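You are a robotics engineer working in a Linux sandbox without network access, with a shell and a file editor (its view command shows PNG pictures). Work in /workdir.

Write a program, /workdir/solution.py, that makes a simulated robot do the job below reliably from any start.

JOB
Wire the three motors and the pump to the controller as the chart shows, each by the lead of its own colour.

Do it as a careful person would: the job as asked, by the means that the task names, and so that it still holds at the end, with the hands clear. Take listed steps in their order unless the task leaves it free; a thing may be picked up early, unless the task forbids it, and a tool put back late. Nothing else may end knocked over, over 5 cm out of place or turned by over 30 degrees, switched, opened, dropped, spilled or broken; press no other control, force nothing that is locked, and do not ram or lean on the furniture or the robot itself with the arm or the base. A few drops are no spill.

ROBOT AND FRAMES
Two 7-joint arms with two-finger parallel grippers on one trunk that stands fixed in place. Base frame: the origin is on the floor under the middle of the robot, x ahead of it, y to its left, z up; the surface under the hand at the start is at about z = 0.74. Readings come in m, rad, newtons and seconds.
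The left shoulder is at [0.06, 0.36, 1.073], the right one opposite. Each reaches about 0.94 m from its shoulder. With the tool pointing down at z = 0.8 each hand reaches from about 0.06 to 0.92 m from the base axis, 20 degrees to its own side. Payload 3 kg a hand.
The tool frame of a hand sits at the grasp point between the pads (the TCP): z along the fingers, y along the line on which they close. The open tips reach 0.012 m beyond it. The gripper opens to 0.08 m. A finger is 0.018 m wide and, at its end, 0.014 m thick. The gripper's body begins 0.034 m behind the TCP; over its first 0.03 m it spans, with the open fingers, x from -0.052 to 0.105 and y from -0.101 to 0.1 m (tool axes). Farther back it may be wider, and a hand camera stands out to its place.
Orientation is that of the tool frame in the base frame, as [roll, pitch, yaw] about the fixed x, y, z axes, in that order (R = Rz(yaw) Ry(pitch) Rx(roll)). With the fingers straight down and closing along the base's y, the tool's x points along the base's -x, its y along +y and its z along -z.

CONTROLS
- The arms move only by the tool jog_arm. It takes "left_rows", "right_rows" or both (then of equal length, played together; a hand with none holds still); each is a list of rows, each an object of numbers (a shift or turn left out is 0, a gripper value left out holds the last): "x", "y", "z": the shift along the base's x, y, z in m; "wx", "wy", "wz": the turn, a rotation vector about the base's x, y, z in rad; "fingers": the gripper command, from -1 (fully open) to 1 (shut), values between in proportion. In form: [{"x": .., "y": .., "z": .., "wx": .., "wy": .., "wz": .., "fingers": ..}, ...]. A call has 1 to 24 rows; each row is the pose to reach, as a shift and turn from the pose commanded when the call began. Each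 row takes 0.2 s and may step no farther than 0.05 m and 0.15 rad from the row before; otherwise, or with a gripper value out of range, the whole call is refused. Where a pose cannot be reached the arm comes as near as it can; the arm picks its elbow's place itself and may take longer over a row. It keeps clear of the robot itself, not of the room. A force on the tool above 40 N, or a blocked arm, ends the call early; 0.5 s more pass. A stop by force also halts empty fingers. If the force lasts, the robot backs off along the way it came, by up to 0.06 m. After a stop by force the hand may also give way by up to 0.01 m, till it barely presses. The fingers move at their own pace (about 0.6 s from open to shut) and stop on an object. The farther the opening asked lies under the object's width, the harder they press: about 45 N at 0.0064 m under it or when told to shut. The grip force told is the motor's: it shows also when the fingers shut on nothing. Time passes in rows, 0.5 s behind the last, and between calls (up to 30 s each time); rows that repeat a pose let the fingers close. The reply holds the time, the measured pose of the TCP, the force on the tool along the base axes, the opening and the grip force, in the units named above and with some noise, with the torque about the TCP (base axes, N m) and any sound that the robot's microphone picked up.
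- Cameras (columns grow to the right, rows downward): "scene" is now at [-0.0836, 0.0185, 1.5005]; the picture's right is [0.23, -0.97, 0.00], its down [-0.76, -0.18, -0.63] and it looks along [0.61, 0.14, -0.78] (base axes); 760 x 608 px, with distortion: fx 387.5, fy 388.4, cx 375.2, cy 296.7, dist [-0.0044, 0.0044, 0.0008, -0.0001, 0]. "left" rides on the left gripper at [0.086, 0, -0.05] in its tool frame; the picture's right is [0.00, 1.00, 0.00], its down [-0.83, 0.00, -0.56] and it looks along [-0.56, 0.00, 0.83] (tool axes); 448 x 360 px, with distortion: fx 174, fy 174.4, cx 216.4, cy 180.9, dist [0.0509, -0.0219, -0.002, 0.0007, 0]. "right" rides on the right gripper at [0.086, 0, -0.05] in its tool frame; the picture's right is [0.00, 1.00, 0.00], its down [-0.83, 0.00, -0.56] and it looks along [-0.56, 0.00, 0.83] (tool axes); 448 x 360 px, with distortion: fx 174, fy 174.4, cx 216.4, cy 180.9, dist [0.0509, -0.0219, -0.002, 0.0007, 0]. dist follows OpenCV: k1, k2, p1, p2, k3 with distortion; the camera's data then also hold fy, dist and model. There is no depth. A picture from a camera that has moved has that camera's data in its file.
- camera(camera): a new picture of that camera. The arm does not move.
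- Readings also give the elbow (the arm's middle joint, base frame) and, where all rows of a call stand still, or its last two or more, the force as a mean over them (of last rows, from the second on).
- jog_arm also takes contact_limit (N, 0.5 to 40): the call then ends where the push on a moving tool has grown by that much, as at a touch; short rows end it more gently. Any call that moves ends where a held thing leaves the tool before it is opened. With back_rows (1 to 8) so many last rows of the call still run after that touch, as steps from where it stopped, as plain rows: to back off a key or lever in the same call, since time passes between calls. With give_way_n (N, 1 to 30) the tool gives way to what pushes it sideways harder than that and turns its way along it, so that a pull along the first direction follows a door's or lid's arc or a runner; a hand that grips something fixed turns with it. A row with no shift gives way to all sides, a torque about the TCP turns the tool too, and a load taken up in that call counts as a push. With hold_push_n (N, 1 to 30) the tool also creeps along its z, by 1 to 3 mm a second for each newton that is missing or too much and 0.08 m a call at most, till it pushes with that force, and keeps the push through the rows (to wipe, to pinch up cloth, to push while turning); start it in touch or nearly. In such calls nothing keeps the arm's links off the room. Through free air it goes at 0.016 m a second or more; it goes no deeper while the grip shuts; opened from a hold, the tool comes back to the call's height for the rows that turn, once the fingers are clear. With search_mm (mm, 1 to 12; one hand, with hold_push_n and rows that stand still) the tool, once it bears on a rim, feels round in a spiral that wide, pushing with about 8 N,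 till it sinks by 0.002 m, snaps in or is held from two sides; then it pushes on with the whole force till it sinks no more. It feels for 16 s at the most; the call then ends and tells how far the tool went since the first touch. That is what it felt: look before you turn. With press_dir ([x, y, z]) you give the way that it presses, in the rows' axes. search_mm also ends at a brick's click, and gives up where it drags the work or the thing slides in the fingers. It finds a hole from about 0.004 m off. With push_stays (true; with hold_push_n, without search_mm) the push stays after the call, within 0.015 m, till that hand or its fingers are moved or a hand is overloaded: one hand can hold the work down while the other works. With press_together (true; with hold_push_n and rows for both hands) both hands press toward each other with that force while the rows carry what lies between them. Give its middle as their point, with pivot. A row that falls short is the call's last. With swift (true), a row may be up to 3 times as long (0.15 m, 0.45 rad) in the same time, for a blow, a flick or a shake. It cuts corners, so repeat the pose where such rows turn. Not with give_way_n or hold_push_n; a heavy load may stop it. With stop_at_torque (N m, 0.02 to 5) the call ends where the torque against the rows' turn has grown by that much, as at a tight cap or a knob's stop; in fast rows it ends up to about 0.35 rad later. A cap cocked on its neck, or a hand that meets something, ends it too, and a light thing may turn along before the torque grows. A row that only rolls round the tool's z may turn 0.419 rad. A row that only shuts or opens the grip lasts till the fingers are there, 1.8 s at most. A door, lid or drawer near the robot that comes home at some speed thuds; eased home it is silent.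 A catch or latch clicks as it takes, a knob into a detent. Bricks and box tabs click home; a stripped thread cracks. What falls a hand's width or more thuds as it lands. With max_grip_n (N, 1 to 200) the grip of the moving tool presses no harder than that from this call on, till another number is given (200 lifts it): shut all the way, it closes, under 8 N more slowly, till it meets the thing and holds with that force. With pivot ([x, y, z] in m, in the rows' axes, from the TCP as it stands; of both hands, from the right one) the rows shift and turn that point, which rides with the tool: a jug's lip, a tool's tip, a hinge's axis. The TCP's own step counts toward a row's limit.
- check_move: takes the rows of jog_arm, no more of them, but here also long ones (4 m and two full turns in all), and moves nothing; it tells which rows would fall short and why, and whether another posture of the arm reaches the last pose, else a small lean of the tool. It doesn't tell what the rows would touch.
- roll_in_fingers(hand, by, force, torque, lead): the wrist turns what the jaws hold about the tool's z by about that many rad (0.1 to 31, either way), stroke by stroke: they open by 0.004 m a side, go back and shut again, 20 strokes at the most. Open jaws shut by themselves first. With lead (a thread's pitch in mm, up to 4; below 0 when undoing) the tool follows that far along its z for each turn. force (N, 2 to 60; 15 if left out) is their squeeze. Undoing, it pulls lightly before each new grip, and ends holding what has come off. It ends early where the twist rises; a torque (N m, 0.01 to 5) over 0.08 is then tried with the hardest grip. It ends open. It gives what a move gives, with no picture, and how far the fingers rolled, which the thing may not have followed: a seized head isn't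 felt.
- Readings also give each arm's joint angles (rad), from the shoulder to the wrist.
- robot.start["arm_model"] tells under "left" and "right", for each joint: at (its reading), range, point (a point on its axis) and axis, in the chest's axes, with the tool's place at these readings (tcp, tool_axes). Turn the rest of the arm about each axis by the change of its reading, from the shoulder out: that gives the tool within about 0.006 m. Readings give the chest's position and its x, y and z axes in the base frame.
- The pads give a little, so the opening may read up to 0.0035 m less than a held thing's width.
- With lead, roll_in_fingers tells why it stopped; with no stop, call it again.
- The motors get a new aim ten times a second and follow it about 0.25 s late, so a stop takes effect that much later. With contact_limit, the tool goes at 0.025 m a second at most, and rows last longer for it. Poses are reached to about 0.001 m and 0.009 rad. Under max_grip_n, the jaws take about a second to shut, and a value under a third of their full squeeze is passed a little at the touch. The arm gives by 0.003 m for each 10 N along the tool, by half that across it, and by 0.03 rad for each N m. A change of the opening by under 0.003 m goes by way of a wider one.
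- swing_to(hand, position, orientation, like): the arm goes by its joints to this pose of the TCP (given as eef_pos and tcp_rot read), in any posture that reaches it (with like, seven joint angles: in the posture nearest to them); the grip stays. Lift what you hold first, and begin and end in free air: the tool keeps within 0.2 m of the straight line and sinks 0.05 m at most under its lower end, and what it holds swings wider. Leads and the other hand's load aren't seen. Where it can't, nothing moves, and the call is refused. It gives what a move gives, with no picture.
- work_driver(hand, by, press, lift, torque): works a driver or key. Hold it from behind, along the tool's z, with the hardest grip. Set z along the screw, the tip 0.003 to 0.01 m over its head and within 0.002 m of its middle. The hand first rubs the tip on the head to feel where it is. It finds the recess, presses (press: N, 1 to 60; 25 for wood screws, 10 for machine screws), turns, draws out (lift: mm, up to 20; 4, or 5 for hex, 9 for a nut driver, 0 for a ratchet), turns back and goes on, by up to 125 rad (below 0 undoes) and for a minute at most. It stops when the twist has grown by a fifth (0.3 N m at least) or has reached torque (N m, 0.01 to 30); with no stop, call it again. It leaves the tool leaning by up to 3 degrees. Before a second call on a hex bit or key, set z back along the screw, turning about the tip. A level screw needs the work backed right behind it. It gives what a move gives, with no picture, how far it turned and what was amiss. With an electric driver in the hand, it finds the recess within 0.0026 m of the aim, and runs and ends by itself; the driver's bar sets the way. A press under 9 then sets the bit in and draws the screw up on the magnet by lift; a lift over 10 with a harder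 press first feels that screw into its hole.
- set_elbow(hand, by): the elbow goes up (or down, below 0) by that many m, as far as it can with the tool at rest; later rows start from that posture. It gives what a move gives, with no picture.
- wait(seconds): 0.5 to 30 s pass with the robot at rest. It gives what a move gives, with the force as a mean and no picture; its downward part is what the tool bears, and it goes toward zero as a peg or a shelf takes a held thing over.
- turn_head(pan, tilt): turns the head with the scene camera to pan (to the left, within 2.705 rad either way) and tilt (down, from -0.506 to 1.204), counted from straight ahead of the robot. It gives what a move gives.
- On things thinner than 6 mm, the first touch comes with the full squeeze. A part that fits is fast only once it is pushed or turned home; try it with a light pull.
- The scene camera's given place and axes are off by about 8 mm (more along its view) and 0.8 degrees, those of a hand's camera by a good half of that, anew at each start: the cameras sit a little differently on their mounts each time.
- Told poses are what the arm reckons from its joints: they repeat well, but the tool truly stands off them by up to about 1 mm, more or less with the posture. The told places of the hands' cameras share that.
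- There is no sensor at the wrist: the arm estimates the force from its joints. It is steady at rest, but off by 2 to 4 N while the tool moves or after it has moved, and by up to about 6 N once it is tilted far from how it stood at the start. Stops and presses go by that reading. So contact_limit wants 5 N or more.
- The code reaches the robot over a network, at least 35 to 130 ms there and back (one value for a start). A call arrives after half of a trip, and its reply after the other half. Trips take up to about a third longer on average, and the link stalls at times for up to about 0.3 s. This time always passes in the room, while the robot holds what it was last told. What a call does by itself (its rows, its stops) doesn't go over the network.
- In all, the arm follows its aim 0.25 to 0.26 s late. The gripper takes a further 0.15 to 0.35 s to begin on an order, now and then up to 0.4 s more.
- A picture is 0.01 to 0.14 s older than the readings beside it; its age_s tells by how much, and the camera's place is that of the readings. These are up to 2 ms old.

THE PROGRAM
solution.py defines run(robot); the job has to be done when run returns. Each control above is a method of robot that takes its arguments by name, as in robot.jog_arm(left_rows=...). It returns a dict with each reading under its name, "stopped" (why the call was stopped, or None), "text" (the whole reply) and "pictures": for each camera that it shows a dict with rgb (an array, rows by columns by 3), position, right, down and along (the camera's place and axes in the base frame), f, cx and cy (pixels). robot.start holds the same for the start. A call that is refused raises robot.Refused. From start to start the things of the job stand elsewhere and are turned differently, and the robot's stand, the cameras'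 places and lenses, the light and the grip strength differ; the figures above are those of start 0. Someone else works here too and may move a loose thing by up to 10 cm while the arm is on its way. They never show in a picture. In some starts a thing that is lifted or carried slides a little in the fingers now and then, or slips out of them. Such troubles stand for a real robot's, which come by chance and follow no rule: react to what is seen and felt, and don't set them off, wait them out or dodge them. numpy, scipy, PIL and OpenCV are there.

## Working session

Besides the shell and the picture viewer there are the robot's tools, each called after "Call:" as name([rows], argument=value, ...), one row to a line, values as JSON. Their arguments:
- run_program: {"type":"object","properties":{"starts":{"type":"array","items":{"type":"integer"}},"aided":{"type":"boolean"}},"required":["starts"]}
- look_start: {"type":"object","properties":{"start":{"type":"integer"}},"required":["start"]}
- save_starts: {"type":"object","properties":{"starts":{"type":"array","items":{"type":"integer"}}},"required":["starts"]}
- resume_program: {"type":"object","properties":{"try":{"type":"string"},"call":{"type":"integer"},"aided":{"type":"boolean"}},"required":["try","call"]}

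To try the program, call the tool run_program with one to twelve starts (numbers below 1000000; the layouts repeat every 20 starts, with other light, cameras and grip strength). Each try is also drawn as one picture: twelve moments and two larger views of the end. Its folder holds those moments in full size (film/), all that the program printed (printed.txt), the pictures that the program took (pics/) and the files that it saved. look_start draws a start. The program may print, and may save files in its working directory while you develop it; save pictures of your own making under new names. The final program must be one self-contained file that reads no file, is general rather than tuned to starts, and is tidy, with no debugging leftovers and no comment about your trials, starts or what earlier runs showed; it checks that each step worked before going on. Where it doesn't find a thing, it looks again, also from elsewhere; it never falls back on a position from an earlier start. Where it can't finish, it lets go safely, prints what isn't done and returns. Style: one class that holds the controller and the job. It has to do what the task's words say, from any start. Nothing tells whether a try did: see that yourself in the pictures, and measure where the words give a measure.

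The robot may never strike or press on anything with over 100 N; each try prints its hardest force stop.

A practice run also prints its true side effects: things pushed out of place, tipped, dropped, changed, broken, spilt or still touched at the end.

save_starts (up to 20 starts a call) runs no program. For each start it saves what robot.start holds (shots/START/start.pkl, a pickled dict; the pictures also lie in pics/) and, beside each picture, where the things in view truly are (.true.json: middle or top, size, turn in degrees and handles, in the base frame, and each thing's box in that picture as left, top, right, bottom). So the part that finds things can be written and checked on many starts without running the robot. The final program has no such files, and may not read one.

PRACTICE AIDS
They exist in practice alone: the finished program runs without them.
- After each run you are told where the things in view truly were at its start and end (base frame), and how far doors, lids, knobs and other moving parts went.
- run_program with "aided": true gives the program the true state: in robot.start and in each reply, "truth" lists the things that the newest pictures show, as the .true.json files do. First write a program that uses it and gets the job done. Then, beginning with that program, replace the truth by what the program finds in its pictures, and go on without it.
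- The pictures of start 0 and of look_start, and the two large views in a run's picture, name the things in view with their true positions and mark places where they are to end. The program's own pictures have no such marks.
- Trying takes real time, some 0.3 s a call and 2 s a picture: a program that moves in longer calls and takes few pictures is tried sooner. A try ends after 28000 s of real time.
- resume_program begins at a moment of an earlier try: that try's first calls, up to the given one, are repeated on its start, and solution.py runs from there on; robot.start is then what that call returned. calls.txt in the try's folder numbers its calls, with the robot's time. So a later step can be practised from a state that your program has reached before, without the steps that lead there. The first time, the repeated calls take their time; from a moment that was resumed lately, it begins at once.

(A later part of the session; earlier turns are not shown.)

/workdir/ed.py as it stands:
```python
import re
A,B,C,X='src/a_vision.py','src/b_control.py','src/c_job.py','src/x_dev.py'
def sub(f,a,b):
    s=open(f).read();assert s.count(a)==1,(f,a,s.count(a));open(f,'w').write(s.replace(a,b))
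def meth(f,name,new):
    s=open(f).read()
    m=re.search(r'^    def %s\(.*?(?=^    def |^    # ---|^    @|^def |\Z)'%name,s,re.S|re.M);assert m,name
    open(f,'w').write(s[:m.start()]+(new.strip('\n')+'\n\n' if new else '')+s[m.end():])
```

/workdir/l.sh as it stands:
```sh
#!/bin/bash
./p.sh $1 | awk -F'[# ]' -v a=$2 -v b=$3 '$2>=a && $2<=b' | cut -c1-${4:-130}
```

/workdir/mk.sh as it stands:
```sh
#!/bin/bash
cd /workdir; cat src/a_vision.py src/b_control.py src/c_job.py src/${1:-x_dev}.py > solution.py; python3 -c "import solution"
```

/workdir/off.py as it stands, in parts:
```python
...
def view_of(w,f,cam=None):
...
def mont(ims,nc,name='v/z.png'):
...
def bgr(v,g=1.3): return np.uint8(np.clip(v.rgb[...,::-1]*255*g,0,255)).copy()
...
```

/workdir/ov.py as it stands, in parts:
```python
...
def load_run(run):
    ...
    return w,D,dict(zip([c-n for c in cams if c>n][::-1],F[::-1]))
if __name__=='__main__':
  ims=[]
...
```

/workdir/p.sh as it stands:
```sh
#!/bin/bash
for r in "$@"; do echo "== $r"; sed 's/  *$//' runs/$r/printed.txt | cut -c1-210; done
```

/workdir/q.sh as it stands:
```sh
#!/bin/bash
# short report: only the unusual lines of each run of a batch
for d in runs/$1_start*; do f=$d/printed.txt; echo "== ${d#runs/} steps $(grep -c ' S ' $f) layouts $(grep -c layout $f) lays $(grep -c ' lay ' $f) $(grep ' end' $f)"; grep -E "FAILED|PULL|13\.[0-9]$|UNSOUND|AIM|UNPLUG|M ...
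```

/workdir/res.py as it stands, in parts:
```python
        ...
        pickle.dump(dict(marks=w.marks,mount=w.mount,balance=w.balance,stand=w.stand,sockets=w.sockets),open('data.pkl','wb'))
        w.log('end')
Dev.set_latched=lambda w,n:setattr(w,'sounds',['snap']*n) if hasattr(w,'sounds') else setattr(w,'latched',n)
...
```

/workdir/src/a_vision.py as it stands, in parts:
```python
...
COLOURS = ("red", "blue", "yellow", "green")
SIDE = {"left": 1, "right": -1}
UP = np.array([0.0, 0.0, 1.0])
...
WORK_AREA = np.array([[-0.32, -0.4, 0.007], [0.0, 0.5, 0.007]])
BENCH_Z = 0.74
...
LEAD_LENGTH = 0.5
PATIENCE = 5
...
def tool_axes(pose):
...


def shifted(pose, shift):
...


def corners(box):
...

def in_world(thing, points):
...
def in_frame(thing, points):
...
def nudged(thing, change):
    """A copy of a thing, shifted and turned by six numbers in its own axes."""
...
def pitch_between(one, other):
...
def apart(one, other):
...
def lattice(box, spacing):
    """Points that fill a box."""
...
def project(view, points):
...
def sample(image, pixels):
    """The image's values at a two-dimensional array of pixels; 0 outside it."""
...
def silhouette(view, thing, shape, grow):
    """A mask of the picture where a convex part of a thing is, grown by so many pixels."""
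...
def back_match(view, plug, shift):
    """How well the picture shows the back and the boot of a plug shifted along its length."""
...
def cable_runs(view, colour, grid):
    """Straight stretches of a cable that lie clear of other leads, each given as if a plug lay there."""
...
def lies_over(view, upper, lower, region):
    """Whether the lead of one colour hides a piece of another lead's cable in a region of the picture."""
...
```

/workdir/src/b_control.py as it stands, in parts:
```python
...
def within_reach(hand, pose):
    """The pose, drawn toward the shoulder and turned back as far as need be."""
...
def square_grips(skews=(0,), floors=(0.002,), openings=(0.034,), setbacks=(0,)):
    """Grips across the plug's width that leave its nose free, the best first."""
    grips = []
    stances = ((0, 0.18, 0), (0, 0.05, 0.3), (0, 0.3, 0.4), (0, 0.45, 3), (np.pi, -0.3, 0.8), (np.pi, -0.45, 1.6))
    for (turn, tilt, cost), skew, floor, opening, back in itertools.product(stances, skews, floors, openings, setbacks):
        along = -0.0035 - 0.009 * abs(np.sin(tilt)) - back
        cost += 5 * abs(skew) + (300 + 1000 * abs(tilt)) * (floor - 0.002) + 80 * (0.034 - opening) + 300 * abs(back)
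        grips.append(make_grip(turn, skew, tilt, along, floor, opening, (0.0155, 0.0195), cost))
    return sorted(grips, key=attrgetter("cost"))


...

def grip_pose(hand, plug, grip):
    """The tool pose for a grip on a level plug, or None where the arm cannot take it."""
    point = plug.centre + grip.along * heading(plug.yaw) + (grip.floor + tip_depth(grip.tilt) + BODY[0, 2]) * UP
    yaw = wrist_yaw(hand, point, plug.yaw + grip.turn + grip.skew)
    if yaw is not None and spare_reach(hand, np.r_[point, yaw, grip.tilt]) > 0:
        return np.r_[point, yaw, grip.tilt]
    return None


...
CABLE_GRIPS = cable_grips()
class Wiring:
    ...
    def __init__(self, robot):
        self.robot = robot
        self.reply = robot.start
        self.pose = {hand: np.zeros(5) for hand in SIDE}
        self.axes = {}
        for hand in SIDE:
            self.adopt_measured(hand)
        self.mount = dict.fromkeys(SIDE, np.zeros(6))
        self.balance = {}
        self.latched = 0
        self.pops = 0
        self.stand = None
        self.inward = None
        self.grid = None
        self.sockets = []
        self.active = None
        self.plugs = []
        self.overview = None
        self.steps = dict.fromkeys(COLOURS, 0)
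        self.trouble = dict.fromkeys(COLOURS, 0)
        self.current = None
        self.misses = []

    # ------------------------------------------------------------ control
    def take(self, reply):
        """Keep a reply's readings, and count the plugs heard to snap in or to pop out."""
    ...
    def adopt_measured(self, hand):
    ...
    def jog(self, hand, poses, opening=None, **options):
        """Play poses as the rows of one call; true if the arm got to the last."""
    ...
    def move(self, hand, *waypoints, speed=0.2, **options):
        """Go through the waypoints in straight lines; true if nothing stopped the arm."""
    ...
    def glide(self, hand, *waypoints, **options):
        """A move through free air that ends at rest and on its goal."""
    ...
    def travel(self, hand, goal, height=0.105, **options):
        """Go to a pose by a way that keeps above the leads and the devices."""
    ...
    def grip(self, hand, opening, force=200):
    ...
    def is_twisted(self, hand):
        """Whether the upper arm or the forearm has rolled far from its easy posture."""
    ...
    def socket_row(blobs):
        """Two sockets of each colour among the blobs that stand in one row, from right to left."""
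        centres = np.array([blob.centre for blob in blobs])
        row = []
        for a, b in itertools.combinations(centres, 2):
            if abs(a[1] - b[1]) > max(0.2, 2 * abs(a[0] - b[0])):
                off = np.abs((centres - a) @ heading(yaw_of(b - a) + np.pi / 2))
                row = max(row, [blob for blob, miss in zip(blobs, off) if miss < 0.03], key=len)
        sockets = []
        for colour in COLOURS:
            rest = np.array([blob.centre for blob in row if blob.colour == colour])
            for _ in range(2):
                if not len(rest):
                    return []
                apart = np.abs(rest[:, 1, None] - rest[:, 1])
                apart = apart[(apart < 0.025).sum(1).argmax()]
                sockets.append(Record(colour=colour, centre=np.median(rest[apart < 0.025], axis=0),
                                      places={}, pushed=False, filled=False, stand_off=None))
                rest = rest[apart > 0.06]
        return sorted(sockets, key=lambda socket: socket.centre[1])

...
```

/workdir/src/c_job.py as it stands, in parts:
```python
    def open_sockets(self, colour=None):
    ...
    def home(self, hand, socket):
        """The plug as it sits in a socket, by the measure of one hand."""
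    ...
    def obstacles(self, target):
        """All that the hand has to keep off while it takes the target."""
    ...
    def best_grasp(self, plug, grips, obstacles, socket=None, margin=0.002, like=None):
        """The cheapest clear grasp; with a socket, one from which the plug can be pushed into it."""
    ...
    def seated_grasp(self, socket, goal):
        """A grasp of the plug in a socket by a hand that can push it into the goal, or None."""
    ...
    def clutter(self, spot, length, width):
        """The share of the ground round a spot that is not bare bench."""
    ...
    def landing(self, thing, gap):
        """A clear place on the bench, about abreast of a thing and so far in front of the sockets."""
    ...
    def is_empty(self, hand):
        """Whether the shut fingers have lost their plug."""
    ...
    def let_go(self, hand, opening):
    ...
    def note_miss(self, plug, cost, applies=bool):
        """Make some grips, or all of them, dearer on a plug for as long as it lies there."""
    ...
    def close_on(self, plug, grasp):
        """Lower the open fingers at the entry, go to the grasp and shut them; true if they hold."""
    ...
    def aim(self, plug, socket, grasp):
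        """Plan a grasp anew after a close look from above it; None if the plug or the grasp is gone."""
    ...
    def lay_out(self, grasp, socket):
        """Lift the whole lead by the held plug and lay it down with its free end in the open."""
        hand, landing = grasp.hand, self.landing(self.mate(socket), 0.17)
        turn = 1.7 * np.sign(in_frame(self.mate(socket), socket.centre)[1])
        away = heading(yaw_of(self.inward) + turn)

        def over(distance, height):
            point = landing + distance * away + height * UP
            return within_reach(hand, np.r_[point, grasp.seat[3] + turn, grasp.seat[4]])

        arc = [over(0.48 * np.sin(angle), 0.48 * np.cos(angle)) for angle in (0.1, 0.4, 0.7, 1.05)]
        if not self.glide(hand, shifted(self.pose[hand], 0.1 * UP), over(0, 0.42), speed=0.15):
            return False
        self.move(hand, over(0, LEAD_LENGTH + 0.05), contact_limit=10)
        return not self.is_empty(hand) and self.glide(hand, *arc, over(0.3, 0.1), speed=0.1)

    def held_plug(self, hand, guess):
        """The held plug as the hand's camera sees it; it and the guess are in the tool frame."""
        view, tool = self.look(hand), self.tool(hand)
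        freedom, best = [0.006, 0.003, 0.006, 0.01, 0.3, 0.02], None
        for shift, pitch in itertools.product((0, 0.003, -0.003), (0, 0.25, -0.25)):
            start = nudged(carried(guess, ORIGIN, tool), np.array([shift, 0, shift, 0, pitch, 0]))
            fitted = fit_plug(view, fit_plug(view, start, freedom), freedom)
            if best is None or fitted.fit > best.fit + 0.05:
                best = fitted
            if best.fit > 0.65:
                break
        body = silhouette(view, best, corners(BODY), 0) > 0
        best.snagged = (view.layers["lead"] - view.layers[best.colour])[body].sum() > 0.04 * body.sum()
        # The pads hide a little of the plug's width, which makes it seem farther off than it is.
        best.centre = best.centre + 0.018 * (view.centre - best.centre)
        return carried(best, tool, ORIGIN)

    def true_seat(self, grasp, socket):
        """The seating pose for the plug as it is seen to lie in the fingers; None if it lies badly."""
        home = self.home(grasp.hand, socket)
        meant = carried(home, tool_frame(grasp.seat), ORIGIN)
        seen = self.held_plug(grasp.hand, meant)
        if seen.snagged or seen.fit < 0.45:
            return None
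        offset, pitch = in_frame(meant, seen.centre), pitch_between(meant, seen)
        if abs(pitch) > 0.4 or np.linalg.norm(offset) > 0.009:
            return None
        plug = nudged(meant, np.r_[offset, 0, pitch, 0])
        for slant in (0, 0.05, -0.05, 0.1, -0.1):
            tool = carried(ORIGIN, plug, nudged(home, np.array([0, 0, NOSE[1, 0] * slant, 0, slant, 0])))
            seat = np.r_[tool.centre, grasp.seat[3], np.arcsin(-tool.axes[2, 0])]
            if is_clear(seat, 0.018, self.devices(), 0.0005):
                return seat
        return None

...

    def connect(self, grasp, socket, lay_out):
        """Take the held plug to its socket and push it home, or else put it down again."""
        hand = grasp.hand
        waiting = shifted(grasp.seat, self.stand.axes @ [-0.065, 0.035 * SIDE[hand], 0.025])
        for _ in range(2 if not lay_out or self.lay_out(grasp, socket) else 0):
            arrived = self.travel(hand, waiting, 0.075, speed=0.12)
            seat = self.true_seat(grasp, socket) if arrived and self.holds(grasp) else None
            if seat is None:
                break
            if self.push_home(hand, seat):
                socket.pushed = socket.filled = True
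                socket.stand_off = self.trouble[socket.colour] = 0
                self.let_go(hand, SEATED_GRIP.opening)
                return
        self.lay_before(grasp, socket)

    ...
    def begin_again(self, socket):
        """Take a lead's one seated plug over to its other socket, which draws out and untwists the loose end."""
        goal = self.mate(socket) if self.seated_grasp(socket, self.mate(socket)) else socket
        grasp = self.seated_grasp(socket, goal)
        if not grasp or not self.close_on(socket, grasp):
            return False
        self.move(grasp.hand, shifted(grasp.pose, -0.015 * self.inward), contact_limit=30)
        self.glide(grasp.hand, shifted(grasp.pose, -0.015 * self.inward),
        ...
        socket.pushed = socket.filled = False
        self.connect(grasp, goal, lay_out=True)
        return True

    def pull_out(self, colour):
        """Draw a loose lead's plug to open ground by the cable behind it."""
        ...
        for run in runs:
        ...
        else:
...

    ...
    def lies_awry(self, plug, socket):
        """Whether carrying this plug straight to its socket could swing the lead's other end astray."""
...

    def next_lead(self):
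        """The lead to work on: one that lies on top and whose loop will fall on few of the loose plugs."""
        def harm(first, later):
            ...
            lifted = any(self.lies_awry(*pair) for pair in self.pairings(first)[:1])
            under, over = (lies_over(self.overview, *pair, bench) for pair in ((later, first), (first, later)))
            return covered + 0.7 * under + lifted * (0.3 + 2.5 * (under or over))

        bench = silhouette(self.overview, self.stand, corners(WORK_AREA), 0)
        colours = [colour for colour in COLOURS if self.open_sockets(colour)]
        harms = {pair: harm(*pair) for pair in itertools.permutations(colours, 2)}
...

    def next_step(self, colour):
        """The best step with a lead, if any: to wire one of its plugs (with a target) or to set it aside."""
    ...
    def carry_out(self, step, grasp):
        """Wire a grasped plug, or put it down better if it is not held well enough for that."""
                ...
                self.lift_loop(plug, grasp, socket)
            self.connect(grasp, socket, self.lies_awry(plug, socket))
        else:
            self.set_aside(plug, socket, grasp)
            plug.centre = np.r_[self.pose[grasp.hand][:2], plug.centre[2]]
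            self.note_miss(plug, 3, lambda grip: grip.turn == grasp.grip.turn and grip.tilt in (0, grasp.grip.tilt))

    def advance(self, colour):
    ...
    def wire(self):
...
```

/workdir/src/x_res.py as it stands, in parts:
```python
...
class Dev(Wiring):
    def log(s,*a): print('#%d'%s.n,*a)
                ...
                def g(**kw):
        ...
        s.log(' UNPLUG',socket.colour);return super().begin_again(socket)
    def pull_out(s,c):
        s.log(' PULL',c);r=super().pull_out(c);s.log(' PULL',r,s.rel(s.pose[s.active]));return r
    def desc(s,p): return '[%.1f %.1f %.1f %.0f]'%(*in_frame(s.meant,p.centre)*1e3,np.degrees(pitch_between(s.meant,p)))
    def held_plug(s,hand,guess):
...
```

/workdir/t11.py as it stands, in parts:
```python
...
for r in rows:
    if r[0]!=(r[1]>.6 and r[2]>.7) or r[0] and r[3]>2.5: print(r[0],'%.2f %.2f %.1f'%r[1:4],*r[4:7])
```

Call:
resume_program(try="020_start75", call=156)

```text
start 75: the program ran to its end; ended at 3724 s after 1875 calls; force stops 0; side effects: none; picture: runs/025_start75/film.png
truly, at the start (base frame, m): red lead middle [0.5, 0.264, 0.743]; red plug middle [0.472, 0.129, 0.747], turned -173.0 degrees; red plug middle [0.519, 0.118, 0.747], turned 178.0 degrees; blue lead middle [0.566, -0.084, 0.742]; blue plug middle [0.596, 0.057, 0.747], turned -15.0 degrees; blue plug middle [0.635, 0.038, 0.747], turned -18.0 degrees; yellow lead middle [0.466, 0.324, 0.744]; yellow plug middle [0.537, 0.205, 0.749], turned -139.0 degrees; yellow plug middle [0.574, 0.223, 0.747], turned -144.0 degrees; green lead middle [0.501, -0.153, 0.743]; green plug middle [0.491, -0.01, 0.747], turned 1.0 degrees; green plug middle [0.513, -0.013, 0.747], turned 2.0 degrees
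truly, at the end (base frame, m): red lead middle [0.599, 0.114, 0.772]; red plug middle [0.668, 0.128, 0.786], turned 90.0 degrees; red plug middle [0.578, 0.201, 0.754], turned -178.0 degrees; blue lead middle [0.597, 0.177, 0.765]; blue plug middle [0.668, 0.29, 0.785], turned -90.0 degrees; blue plug middle [0.668, 0.057, 0.785], turned -93.0 degrees; yellow lead middle [0.56, 0.176, 0.752]; yellow plug middle [0.581, 0.112, 0.747], turned -55.0 degrees; yellow plug middle [0.658, 0.082, 0.749], turned -133.0 degrees; green lead middle [0.49, -0.12, 0.757]; green plug middle [0.462, 0.09, 0.749], turned 63.0 degrees; green plug middle [0.668, -0.18, 0.786], turned -90.0 degrees
 PULL yellow
#1533  grasp y R t0 ti0.25 op24 c1.7 (110,-162) 5.8
#1537  PULL True (182,-142)
#1545 S g(230,-19)86 r(152,-242)-10 r(32,-8)-170/1.03 y(32,-232)-68 y(168,-81)112 
#1550  grasp y R t0 ti0.18 fl5 c2.7 (169,-84) 13.4
#1565 S g(230,-19)86 r(151,-242)-14 r(32,-7)30/1.08 y(32,-232)-68 y(167,-78)112 
#1565  PULL yellow
#1568  grasp y R t0 ti0.00 op24 c0.1 (153,-109) 3.6
#1573  PULL True (106,-169)
#1579 S g(230,-19)86 r(120,-293)-22 r(42,-8)54 y(124,-125)110 y(33,-234)-54 
#1585  grasp y R t0 ti0.18 c2.3 (126,-128) 13.8
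#1601 I g-4.0 . b-1.5 . . . b-4.0 . latched 3
#1611 S g(229,-19)86 r(41,-8)52 r(119,-294)-24 y(110,-121)86 y(32,-236)-54 
#1618  grasp r L t0 ti0.05 fl5 c2.7 (123,-293) 19.0
#1620   UNSOUND f0.50 SNAG[-0.3 2.1 -1.8 -0] (123,-293,72)
#1620  lay (180,-240)
#1632 S g(229,-21)86 r(37,-4)56 r(169,-245)-28 y(99,-123)24 y(78,-226)-84 
#1639  grasp r L t-90 ti-0.55 fl10 op38 c2.8 (170,-247) 23.1
#1642  lay (122,-182)
#1655 S g(230,-19)86 r(123,-196)-20 r(29,-1)50 y(80,-108)-22 y(55,-60)40 
#1663  grasp r L t0 ti0.05 fl5 c4.3 e30 (126,-194) 17.3
#1667   UNSOUND f0.64 SNAG[-3.3 1.1 2.3 -7] (60,-217,87)
#1667  lay (112,-253)
#1689 I g-4.0 . b-1.5 . . . b-1.0 . latched 3
#1697 S g(229,-21)86 r(29,-1)40 r(109,-255)-32 y(72,-124)-8 y(68,-64)52 
#1697  PULL red
#1700  grasp r L t0 s-0.35 ti0.00 op29 c0.3 (124,-90) 2.9
#1704  PULL True (255,-10)
#1723 S g(216,-21)78/1.00 r(77,-15)-4 r(181,-162)-20 y(65,-62)14 y(74,-131)-64 
#1730  grasp r L t0 ti0.18 c0.3 (82,-13) 17.5
#1733  layout (190,78)
#1746   push [-1.3 -1.4 1.3] f0.88[-1.9 0.6 1.7 -14] q -0.1 0.1
#1754 S g(218,-23)84 r(115,74)88 y(100,-79)-140 y(10,-57)-66 
#1767  grasp r R t0 ti0.18 fl5 c5.9 e30 (123,73) 18.5
#1769   UNSOUND f0.18 SNAG[-8.2 -2.5 -0.9 1] (101,140,88)
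#1769  lay (176,91)
#1779 S g(217,-22)88 r(161,81)122 y(23,-25)-38 y(116,-27)-138 
#1797  grasp r R t0 ti0.05 fl5 c2.4 (165,83) 17.5
#1801   UNSOUND f0.13 SNAG[-8.0 -0.3 2.7 15] (196,146,87)
#1801  lay (227,35)
#1814 S g(217,-22)88 r(154,49)98/1.13 y(103,-31)-118 y(17,11)26 
#1816  AIM not seen r(154,49)98/1.13
#1824 S g(218,-21)82 r(154,49)98/1.12 y(102,-31)-114 y(17,11)30 
#1826  AIM not seen r(154,49)98/1.12
#1836 S g(218,-21)86 r(154,49)98/1.11 y(103,-32)-124 y(18,11)26 
#1836  UNPLUG red
#1843  grasp r L t0 ti0.18 op23 c0.0 (17,291) 17.5
#1844    ~ None ['heard: pop'] (32,290,53)
#1847  layout (150,230)
#1859   push [-0.6 -0.3 1.5] f0.80[-1.6 0.5 1.3 -2] q -0.6 0.7
#1874 I g-4.0 . b-2.0 . r-1.0 . b-1.5 . latched 4
#1875 end
```

```bash
cd /workdir && R=$(ls runs | tail -1) && ./l.sh $R 0 400 | head -50; python3 ov.py $R:0:250
```

```text
== 025_start75
#4 S b(45,-71)66 b(82,-53)76 y(44,125)-56 y(35,142)-32
#4  PULL yellow
#9  grasp y L t0 ti0.25 op24 c0.3 (79,175) 3.6
#12  PULL True (164,155)
#15 S b(42,-73)72 b(81,-54)74 y(82,134)-40 y(109,114)-64
#22  grasp y L t-90 ti0.00 fl11 op38 c2.0 (109,113) 23.0
#23  lay (176,67)
#30 S b(43,-72)70 b(81,-54)74 y(73,131)-36 y(101,98)-70
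#36  grasp y L t90 ti0.30 fl10 op38 c3.4 e-10 (101,98) 23.0
#39  lay (190,67)
#46 S b(42,-73)72 b(81,-54)74 y(178,65)-108 y(62,125)-32
#57  grasp y R t180 ti-0.30 c1.1 (177,74) 17.3
#59  layout (170,-7)
#63    ~ the held thing left the tool; the commanded pose is now the  ['heard: thud, thud'] (220,-58,545)
#63  lay (86,-200)
#76 S b(44,-72)74 b(83,-53)70 y(38,62)-2 y(15,-171)-52
#84  grasp y R t180 ti-0.45 fl5 c3.8 (48,61) 17.3
#86  layout (190,-100)
#87    ~ None ['heard: pop'] (190,-100,427)
#89    ~ None ['SHORT row 13 (row 13: joint 1 at its end (1 is at the shoulder); short by 0.011 m and 0.017 rad)'] (213,76,452)
#89  lay (87,133)
#90    ~ None ['SHORT row 2 (row 2: joint 1 at its end (1 is at the shoulder); short by 0.009 m and 0.035 rad)'] (210,76,443)
#91    ~ None ['SHORT row 1 (row 1: joint 1 at its end (1 is at the shoulder); short by 0.031 m and 0.087 rad)'] (206,76,437)
#92    ~ None ['heard: thud'] (206,76,437)
#93    ~ None ['SHORT row 2 (row 2: joint 1 at its end (1 is at the shoulder); short by 0.007 m and 0.0 rad)'] (205,75,450)
#115 I g-4.0 . . g-1.0 r3.5 . . . latched 3
#122 S b(43,-70)66 b(82,-54)70 r(273,63)-150 y(198,8)-46 y(104,34)-94
#133  grasp y R t0 ti0.18 c0.0 (200,9) 17.5
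#136   UNSOUND f0.84[-2.1 0.5 2.7 -25] (200,9,70)
#136  lay (233,-17)
#162 I g-4.0 . . g-1.0 r3.0 . . . latched 3
#173 S b(44,-70)66 b(82,-54)66 r(276,62)-148/1.13 y(231,-18)-64 y(102,32)-90
#173  PULL yellow
#176  grasp y L t180 ti0.00 op24 c0.0 (246,10) 3.1
#179  PULL True (175,10)
#186 S b(44,-70)64 b(82,-54)66 r(276,63)-150/1.14 y(155,-17)-36 y(102,31)-90
#193  grasp y R t0 ti0.18 c0.0 (158,-15) 17.5
#195   UNSOUND f0.68[-1.5 0.8 3.0 -26] (158,-15,70)
#195  lay (193,-47)
#209 S b(44,-70)64 b(84,-51)64 r(275,61)-136 y(190,-47)-58 y(102,32)-92
#214  grasp y R t0 ti0.30 c0.4 (193,-45) 17.5
#217   UNSOUND f0.80[-1.6 0.2 3.0 -25] (193,-45,71)
#217  lay (233,-60)
#225 S b(44,-69)66 b(83,-51)68 r(276,60)-136 y(230,-61)-74 y(102,33)-92
#232  grasp y R t180 ti-0.30 c0.8 (235,-52) 17.3
#234   UNSOUND f0.87[4.7 0.2 3.1 -25] (235,-52,71)
#234  lay (193,-31)
#245 S b(44,-69)64 b(84,-51)64 r(276,60)-136 y(183,-39)-50 y(101,32)-88
#252  grasp r L t0 s-0.30 ti0.18 c1.6 (277,59) 13.8
11
```

View /workdir/v/z.png

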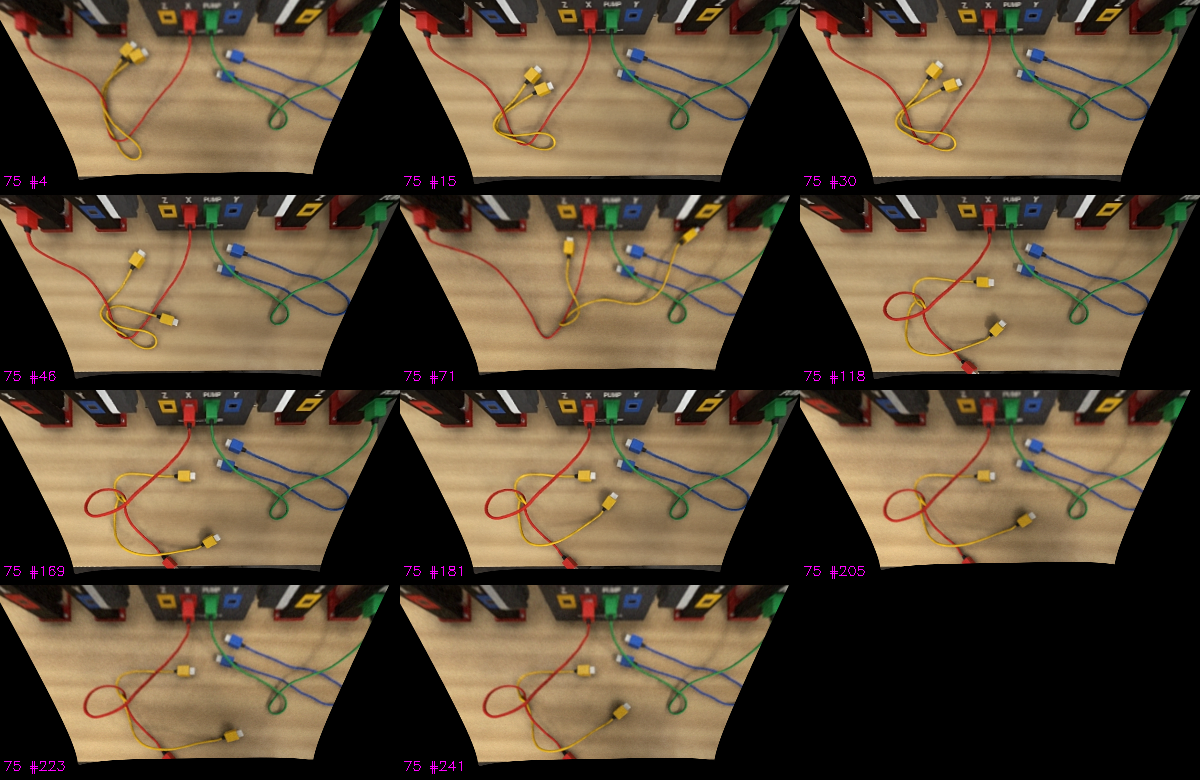

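```bash
cd /workdir && python3 - <<'E'
from ed import *
sub(B,"""        self.trouble = dict.fromkeys(COLOURS, 0)
""","""        self.trouble = dict.fromkeys(COLOURS, 0)
        self.lifts_left = dict.fromkeys(COLOURS, 2)
        self.held_pitch = 0.0
""")
meth(B,'park','''
    def untwist(self, hand, pose):
        """Swing an arm that is high in the air to a pose, into its easy posture."""
        orientation = Rotation.from_matrix(tool_axes(pose)).as_euler("xyz")
        self.take(self.robot.swing_to(hand=hand, position=pose[:3].tolist(), orientation=orientation.tolist(),
                                      like=list(map(float, self.robot.start[hand + "_joint angles"]))))
        self.pose[hand] = pose
        self.adopt_measured(hand)

    def park(self, hand):
        """Take an empty hand aside, and untwist its arm there."""
        pose = np.array([0.36, 0.58 * SIDE[hand], BENCH_Z + 0.27, 0, 0])
        self.travel(hand, pose)
        if self.is_twisted(hand):
            self.untwist(hand, pose)
''')
sub(B,"(np.pi, -0.3, 0.8), (np.pi, -0.45, 1.6))","\n               (np.pi, -0.3, 0.8), (np.pi, -0.45, 1.6), (np.pi, -0.65, 4))")
sub(B,"(0, 0.45, 3), \n","(0, 0.45, 3),\n")
s=open(C).read();a=s.index("        arc = [over(0.48");b=s.index("    def held_plug")
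s=s[:a]+'''        self.lifts_left[socket.colour] -= 1
        if not (self.glide(hand, shifted(self.pose[hand], 0.1 * UP), over(0, 0.22), speed=0.12)
                and self.move(hand, over(0, LEAD_LENGTH + 0.05), contact_limit=6)):
            if not self.is_empty(hand):
                self.lifts_left[socket.colour] = 0
                self.glide(hand, over(0, 0.12), speed=0.1)
            return
        arc = [over(0.48 * np.sin(angle), 0.48 * np.cos(angle)) for angle in (0.1, 0.4, 0.7, 1.05)]
        if not self.move(hand, *arc, speed=0.1) and not self.reply["stopped"]:
            self.untwist(hand, arc[-1])
        self.glide(hand, over(0.3, 0.1), speed=0.1)

'''+s[b:];open(C,'w').write(s)
sub(C,"""        for _ in range(2 if not lay_out or self.lay_out(grasp, socket) else 0):
""","""        for _ in range(2):
""")
sub(C,"def connect(self, grasp, socket, lay_out):","def connect(self, grasp, socket):")
sub(C,"""            self.connect(grasp, socket, self.lies_awry(plug, socket))
""","""            elif self.lies_awry(plug, socket) and self.may_lift(plug.colour):
                self.lay_out(grasp, socket)
            self.connect(grasp, socket)
""")
sub(C,"""        self.connect(grasp, goal, lay_out=True)
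""","""        self.lay_out(grasp, goal)
        self.connect(grasp, goal)
""")
sub(C,"    def next_lead(self",'''    def crosses(self, upper, lower):
        """Whether the lead of one colour was seen to lie over another's."""
        return lies_over(self.overview, upper, lower, silhouette(self.overview, self.stand, corners(WORK_AREA), 0))

    def may_lift(self, colour):
        """Whether a lead can be lifted whole: one that is woven through a wired lead would knot."""
        woven = any(self.crosses(colour, other) and self.crosses(other, colour)
                    for other in COLOURS if not self.open_sockets(other))
        return self.lifts_left[colour] > 0 and not woven

    def next_lead(self''')
sub(C,"""            under, over = (lies_over(self.overview, *pair, bench) for pair in ((later, first), (first, later)))
""","""            under, over = self.crosses(later, first), self.crosses(first, later)
""")
sub(C,"""        bench = silhouette(self.overview, self.stand, corners(WORK_AREA), 0)
""","")
sub(C,"""        if seen.snagged or seen.fit < 0.45:
            return None
        offset, pitch = in_frame(meant, seen.centre), pitch_between(meant, seen)
        if abs(pitch) > 0.4 or np.linalg.norm(offset) > 0.009:
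            return None
        plug = nudged(meant, np.r_[offset, 0, pitch, 0])
""","""        self.held_pitch = 0.0
        if seen.snagged or seen.fit < 0.45:
            return None
        offset, self.held_pitch = in_frame(meant, seen.centre), pitch_between(meant, seen)
        if not -0.2 < abs(grasp.grip.tilt) + self.held_pitch < 0.7 or np.linalg.norm(offset) > 0.009:
            return None
        plug = nudged(meant, np.r_[offset, 0, self.held_pitch, 0])
""")
sub(C,"""            self.note_miss(plug, 3, lambda grip: grip.turn == grasp.grip.turn and grip.tilt in (0, grasp.grip.tilt))
""","""            self.note_miss(plug, 1, lambda grip: grip.tilt == grasp.grip.tilt)
            self.note_miss(plug, 5, partial(leans_badly, self.held_pitch))
""")
sub(B,"def grip_pose(",'''def leans_badly(pitch, grip):
    """Whether a grip on a plug that lies at this pitch would make the hand lean badly at a socket."""
    return pitch != 0 and (grip.turn not in (0, np.pi) or not 0.05 < abs(grip.tilt) + pitch < 0.6)


def grip_pose(''')
meth(C,'advance','''
    def rescue(self, colour, step):
        """Take stronger measures if a lead has no good step or makes no headway; true if any was taken."""
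        wired = [socket for socket in self.sockets if socket.colour == colour and socket.filled]
        stuck, stubborn = not step or step.cost > 10, wired and self.trouble[colour] > PATIENCE
        if stuck and not stubborn and self.pull_out(colour, 0.1 if wired else LEAD_LENGTH):
            return True
        return wired and (stuck or stubborn) and self.begin_again(wired[0])

    def advance(self, colour):
        """Take the next step with a lead."""
        step = self.next_step(colour)
        self.current = colour
        self.steps[colour] += 1
        self.trouble[colour] += 1
        if self.rescue(colour, step):
            self.misses = []
            return
        grasp = step and self.aim(step.plug, step.target, step.grasp)
        if step and step.plug.confirmed and (not grasp or grasp.cost > step.grasp.cost + 2):
            step = self.next_step(colour)
            grasp = step and self.aim(step.plug, step.target, step.grasp)
        if grasp and self.close_on(step.plug, grasp):
            self.carry_out(step, grasp)
''')
meth(C,'pull_out','''
    def pull_out(self, colour, reach):
        """Draw a loose plug to open ground by the cable within so much of it; true if that was done."""
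        pulls = [Record(plug=plug, run=run, cost=3 * apart(run, plug) + self.clutter(run, 0.015, 0.025))
                 for plug in self.plugs if plug.colour == colour
                 for run in cable_runs(plug.view, colour, self.grid) if apart(run, plug) < reach]
        for pull in sorted(pulls, key=attrgetter("cost")):
            grasp = self.best_grasp(pull.run, CABLE_GRIPS, self.obstacles(pull.run))
            if grasp and grasp.cost < 3:
                break
        else:
            return False
        if not self.close_on(pull.run, grasp):
            return False
        goal = shifted(grasp.pose, self.landing(pull.plug, 0.14) - pull.plug.centre + 0.01 * UP)
        self.travel(grasp.hand, within_reach(grasp.hand, goal), 0.035, contact_limit=5)
        self.let_go(grasp.hand, grasp.grip.opening)
        return True
''')
sub(X,"def pull_out(s,c):","def pull_out(s,c,*a):");sub(X,"super().pull_out(c)","super().pull_out(c,*a)")
sub(X,"    def desc(s,p)","""    def may_lift(s,c):
        r=super().may_lift(c)
        if not r: s.log(' NOLIFT',s.lifts_left[c])
        return r
    def desc(s,p)""")
E
sed -i 's/FAILED|PULL/FAILED|PULL|NOLIFT/' q.sh
sed -i "s/        w.log('end')/        w.log('end');print(' '*PAD)/; s/^s+=f'''/s+='PAD=%d'%(2500*('wire()' in code))+f'''/" res.py
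python3 res.py 020_start75 10011001 right <<'E'
w.wire();w.park(w.active)
k=w.sockets[6];g=w.seated_grasp(k,k) if k.filled else None
if g and w.close_on(k,g):
    p=w.pops
    for f in (4,6,8,10,12,15,18,22):
        w.jog(g.hand,[w.pose[g.hand]]*4,hold_push_n=f,press_dir=(-w.inward).tolist());w.log('pull',f,w.reply.get(g.hand+'_mean force'))
        if w.pops>p: break
E
```

```text
(no output)
```

Call:
resume_program(try="020_start75", call=156)

```text
start 75: the program ran to its end; ended at 3343 s after 1680 calls; force stops 2, the hardest at 40 N; side effects: ts blue lead a is still touched; picture: runs/026_start75/film.png
truly, at the start (base frame, m): red lead middle [0.5, 0.264, 0.743]; red plug middle [0.472, 0.129, 0.747], turned -173.0 degrees; red plug middle [0.519, 0.118, 0.747], turned 178.0 degrees; blue lead middle [0.566, -0.084, 0.742]; blue plug middle [0.596, 0.057, 0.747], turned -15.0 degrees; blue plug middle [0.635, 0.038, 0.747], turned -18.0 degrees; yellow lead middle [0.466, 0.324, 0.744]; yellow plug middle [0.537, 0.205, 0.749], turned -139.0 degrees; yellow plug middle [0.574, 0.223, 0.747], turned -144.0 degrees; green lead middle [0.501, -0.153, 0.743]; green plug middle [0.491, -0.01, 0.747], turned 1.0 degrees; green plug middle [0.513, -0.013, 0.747], turned 2.0 degrees
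truly, at the end (base frame, m): red lead middle [0.57, 0.149, 0.759]; red plug middle [0.668, 0.128, 0.785], turned -89.0 degrees; red plug middle [0.602, 0.25, 0.748], turned 90.0 degrees; blue lead middle [0.549, 0.149, 0.761]; blue plug middle [0.653, 0.29, 0.786], turned -90.0 degrees; blue plug middle [0.668, 0.056, 0.785], turned -90.0 degrees; yellow lead middle [0.562, 0.091, 0.762]; yellow plug middle [0.667, 0.163, 0.785], turned -87.0 degrees; yellow plug middle [0.483, -0.078, 0.75], turned -172.0 degrees; green lead middle [0.566, -0.042, 0.759]; green plug middle [0.667, -0.179, 0.784], turned -95.0 degrees; green plug middle [0.667, 0.091, 0.784], turned -87.0 degrees; wiring chart middle [0.947, 0.058, 0.873], turned -100.0 degrees
```

```bash
cd /workdir && R=$(ls runs | tail -1) && ./l.sh $R 0 900 | head -70; grep pull runs/$R/printed.txt; python3 ov.py $R:0:150
```

```text
== 026_start75
#4 S b(44,-71)66 b(82,-53)76 y(44,126)-56 y(34,144)-32
#4  PULL yellow
#11  grasp y L t0 s0.35 ti0.00 op29 c0.4 (80,178) 3.6
#14  PULL True (166,158)
#17 S b(43,-72)70 b(81,-54)74 y(106,153)-46 y(81,158)-28
#23    ~ touch  (109,150,23)
#27  grasp y L t90 ti0.00 fl11 op38 c3.7 e-20 (106,153) FAILED -1.0
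#31 S b(43,-73)70 b(81,-54)74 y(101,157)-38 y(76,163)-26
#38  grasp y L t90 ti0.00 fl11 op38 c6.1 e-10 (100,157) 23.0
#39  lay (190,52)
#48 S b(43,-72)70 b(81,-54)74 y(181,55)-104 y(53,159)0
#63  grasp y R t180 ti-0.30 fl5 c3.0 (182,63) FAILED 21.4
#66 S b(44,-71)70 b(82,-53)76 y(181,57)-108 y(54,159)0
#73  grasp y L t0 ti0.18 c0.0 (61,158) 17.3
#82   push [-2.1 -2.4 -1.1] f0.79[1.0 0.8 -2.3 -0] q -2.2 -1.2
#89 S b(47,-74)68 b(84,-55)76 y(186,32)-140
#100  grasp y R t180 ti-0.30 c0.8 (180,38) 17.5
#111   push [-1.7 -1.3 -1.1] f0.81[0.6 0.9 -0.7 7] q -0.1 -0.7
#132 I g-3.5 y-0.5 . g-1.5 r-1.0 y-3.0 . . latched 6
#147 S b(42,-73)76 b(81,-54)74 r(59,-49)66/1.04
#147  PULL red
#147  PULL False (150,90)
#147  UNPLUG red
#150  grasp r L t0 ti0.18 op23 c0.0 (16,18) 17.5
#151    ~ None ['heard: pop'] (31,18,54)
#153  layout (190,18)
#155    ~ touch ['heard: pop'] (190,18,357)
#157    ~ None ['heard: pop'] (83,326,77)
#163   push [-0.4 -0.7 1.3] f0.73[0.2 0.5 0.6 -0] q -0.7 1.0
#168    ~ SWING [ 1.7  0.6 -2.3  2.7  0.5  1.  -1. ] [ 0.4 -0.8 -1.   2.7 -0.7  1.1 -0.1]
#187 I g-4.0 . . g-1.0 . y4.5 . r1.0 latched 3
#192  grasp r L t0 ti0.18 op23 c0.0 (21,54) 17.5
#201  grasp r L t0 ti0.18 op23 c0.0 (18,291) 17.5
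#211  grasp r L t0 ti0.18 op23 c0.0 (16,-18) 17.3
#221    ~ touch  (19,-289,62)
#223  grasp r R t0 ti0.18 op23 c0.0 (18,-290) FAILED -1.0
#229 S b(82,-53)76 b(56,-63)76/1.12 r(46,152)26 y(33,-80)-48/1.05
#239  grasp r L t180 s-0.30 ti-0.45 c3.1 (54,143) 17.3
#248   push [-2.5 -4.8 -2.3] f0.87[-1.8 -1.5 -0.5 -2] q -2.1 -1.6
#264 S b(82,-54)74 b(55,-65)72 y(38,-97)-48
#264  PULL yellow
#264  PULL False (110,-170)
#264  UNPLUG yellow
#271  grasp y R t0 ti0.18 op23 c0.0 (23,53) 17.3
#272    ~ None ['heard: pop'] (38,53,54)
#273  layout (170,53)
#276    ~ touch  (189,31,328)
#280    ~ None ['heard: pop'] (81,-215,78)
#286   push [1.2 -1.2 -0.8] f0.58[6.4 1.5 -1.4 -1] q -0.3 0.3
#305 I g-0.5 y-1.5 . g-1.0 r-1.0 . . . latched 4
#314 S b(42,-74)60 b(66,-75)48 r(123,136)114 y(94,-92)-136/0.96
#314  PULL yellow
#316    ~ the force on the tool passed its limit at 40 N (the readings  (107,-5,15)
#320  grasp y L t0 s0.70 ti0.25 op34 c2.9 e-20 (92,-13) FAILED -1.0
#320  PULL False (107,-5)
#320  UNPLUG yellow
#327    ~ touch  (16,-179,63)
#331  grasp y R t0 ti0.18 op23 c0.0 (16,-180) FAILED -1.0
#339  grasp y L t90 ti0.00 fl11 op38 c11.8 (93,-89) 23.1
#340  lay (217,-109)
#354 S b(43,-75)58 b(60,-73)64 r(123,136)112 y(221,-109)-110
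#362  grasp y L t0 ti0.18 c0.0 (219,-106) 13.4
#365  lay (125,53)
#381 S b(41,-75)58 b(60,-73)60 r(124,137)110 y(118,34)30
#390  grasp y L t0 ti0.18 c0.0 (122,38) FAILED 21.4
#396 S b(41,-75)60 b(60,-74)60 r(123,137)110 y(118,34)30
#405  grasp r L t180 ti-0.30 c0.8 (121,130) 17.3
#414   push [-0.5 -3.6 0.9] f0.95[2.3 -1.6 -0.0 1] q 0.1 -0.3
#425 S b(41,-75)60/1.14 b(58,-75)104/1.13 y(56,43)-150
#1676 pull 4 [3.02, -2.29, -2.72]
#1677 pull 6 [5.68, -3.42, -3.16]
#1678 pull 8 [6.5, -2.34, -2.73]
#1679 pull 10 [6.34, -1.79, -1.91]
#1680 pull 12 [-1.72, -0.36, -0.48]
7
```

View /workdir/v/z.png

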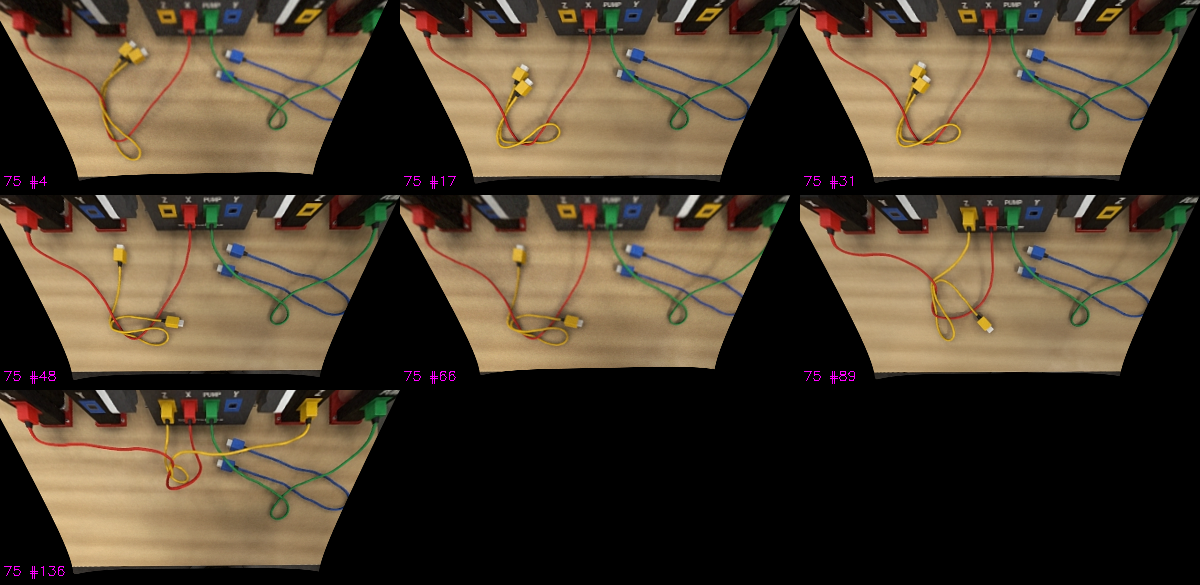

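```bash
cd /workdir && sed -i 's/    if r\[0\]!=(r\[1\]>.6 and r\[2\]>.7) or r\[0\] and r\[3\]>2.5:/    if .45<r[1]<.99 or r[0]!=(r[1]>.9):/' t11.py && python3 t11.py 017 020 026 025 | head -60
```

```text
True 494 hole [0.14 1.   1.   1.   1.   1.  ] score [0.45 0.67 0.76 1.05 1.23 1.3 ]
False 332 hole [0.   0.   0.   0.29 0.84 1.  ] score [0.05 0.1  0.16 0.47 0.83 0.87]
False 0.51 0.50 -4.5 017_start36 239 5
False 0.76 0.33 -4.5 017_start36 237 1
True 0.22 0.85 6.0 017_start48 462 3
True 0.14 0.82 6.0 017_start48 569 3
False 0.57 0.50 -4.5 020_start71 220 5
False 0.50 0.25 -4.5 020_start71 217 0
False 0.80 0.22 -4.5 020_start71 217 1
False 0.67 0.40 5.5 020_start71 214 1
False 0.70 0.33 -4.5 020_start71 209 1
False 0.59 0.50 -4.5 020_start75 173 2
False 0.78 0.31 -4.5 020_start75 170 1
False 0.57 0.37 -4.5 020_start75 298 1
False 0.58 0.50 -4.5 020_start75 346 5
False 0.75 0.45 -4.5 020_start75 339 1
False 0.53 0.34 -4.5 020_start75 374 1
False 0.86 0.41 4.5 025_start75 115 7
False 0.87 0.86 4.0 025_start75 112 7
False 0.75 0.79 4.0 025_start75 108 7
False 0.55 0.50 -4.5 025_start75 103 2
True 0.92 1.08 3.5 025_start75 103 4
False 0.62 0.38 -4.5 025_start75 99 1
False 0.90 0.40 4.5 025_start75 162 7
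False 0.73 0.86 3.5 025_start75 159 7
False 0.75 0.80 4.0 025_start75 154 7
False 0.56 0.50 -4.5 025_start75 149 2
True 0.97 1.06 3.0 025_start75 149 4
False 0.56 0.50 -4.5 025_start75 149 5
False 0.46 0.32 -4.5 025_start75 146 1
False 0.54 0.38 -4.5 025_start75 321 1
False 0.73 0.50 -4.5 025_start75 440 2
False 0.84 0.37 -4.5 025_start75 437 1
False 0.65 0.50 -4.5 025_start75 534 5
False 0.73 0.12 -4.5 025_start75 531 1
False 0.51 0.41 -4.5 025_start75 527 1
False 0.79 0.38 -4.5 025_start75 524 1
False 0.66 0.09 -4.5 025_start75 620 1
False 0.58 0.33 -4.5 025_start75 616 1
False 0.78 0.32 -4.5 025_start75 614 1
False 0.71 0.10 -4.5 025_start75 855 1
False 0.45 0.35 -4.5 025_start75 853 1
False 0.85 0.36 -4.5 025_start75 851 1
False 0.87 0.82 4.0 025_start75 915 7
False 0.54 0.50 -4.5 025_start75 908 5
False 0.46 0.37 -4.5 025_start75 905 1
False 0.54 0.50 -4.5 025_start75 983 5
False 0.46 0.50 -4.5 025_start75 975 5
False 0.64 0.37 -4.5 025_start75 971 1
False 0.76 0.79 3.5 025_start75 1046 7
False 0.63 0.50 -4.5 025_start75 1040 5
False 0.50 0.47 10.5 025_start75 1036 4
False 0.47 0.50 -4.5 025_start75 1036 5
False 0.72 0.50 -4.5 025_start75 1032 5
False 0.87 0.75 4.0 025_start75 1095 7
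False 0.64 0.50 -4.5 025_start75 1092 5
False 0.74 0.49 10.0 025_start75 1090 4
False 0.67 0.50 4.0 025_start75 1090 5
False 0.60 0.50 -4.5 025_start75 1088 5
False 0.66 0.33 -4.5 025_start75 1086 1
```

```bash
cd /workdir && cat > t12.py <<'E'
from ov import *
def feats(v,h,k):
    P=lambda lo,hi: project(v,in_world(h,lattice([lo,hi],.001)[None]))
    m=P([.012,-.004,-.0015],[.012,.004,.001]);f=np.hstack([P([.012,-.012,-.008],[.012,-.009,.008]),P([.012,.009,-.008],[.012,.012,.008])])
    chroma=v.rgb.max(2)-v.rgb.min(2)
    return sample(v.layers[k.colour],m).mean(),sample(chroma,m).mean()/sample(chroma,f).mean(),*max((back_match(v,h,s),-s*1e3) for s in np.arange(-.012,.005,.0005))
if __name__=='__main__':
  ims=[]
  for run,lo,hi,i in (('026_start75',124,132,7),('025_start75',106,115,7),('025_start75',850,855,1),('025_start75',103,103,4),('020_start75',175,183,7),('017_start36',241,251,7),('020_start71',378,378,5)):
    w,D,F=load_run(run)
    for n in sorted(F):
        if lo<=n<=hi:
            v=view_of(w,F[n]);k=w.sockets[i];hand='left' if 'left' in F[n] else 'right';h=w.home(hand,k)
            p=project(v,k.places[hand]);im=cv2.resize(cv2.getRectSubPix(bgr(v,1.3),(48,48),tuple(map(float,p)))[::-1,::-1],None,fx=3.6,fy=3.6,interpolation=cv2.INTER_CUBIC)
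            cv2.circle(im,(86,86),1,(255,255,0),-1);cv2.putText(im,'%.2f %.2f %.2f %.0f'%feats(v,h,k),(3,14),0,.45,(255,255,255),1);cv2.putText(im,run[:3]+' #%d'%n,(3,168),0,.45,(255,0,255),1);ims.append(im)
  mont(ims,6)
E
python3 t12.py
```

```text
(no output)
```

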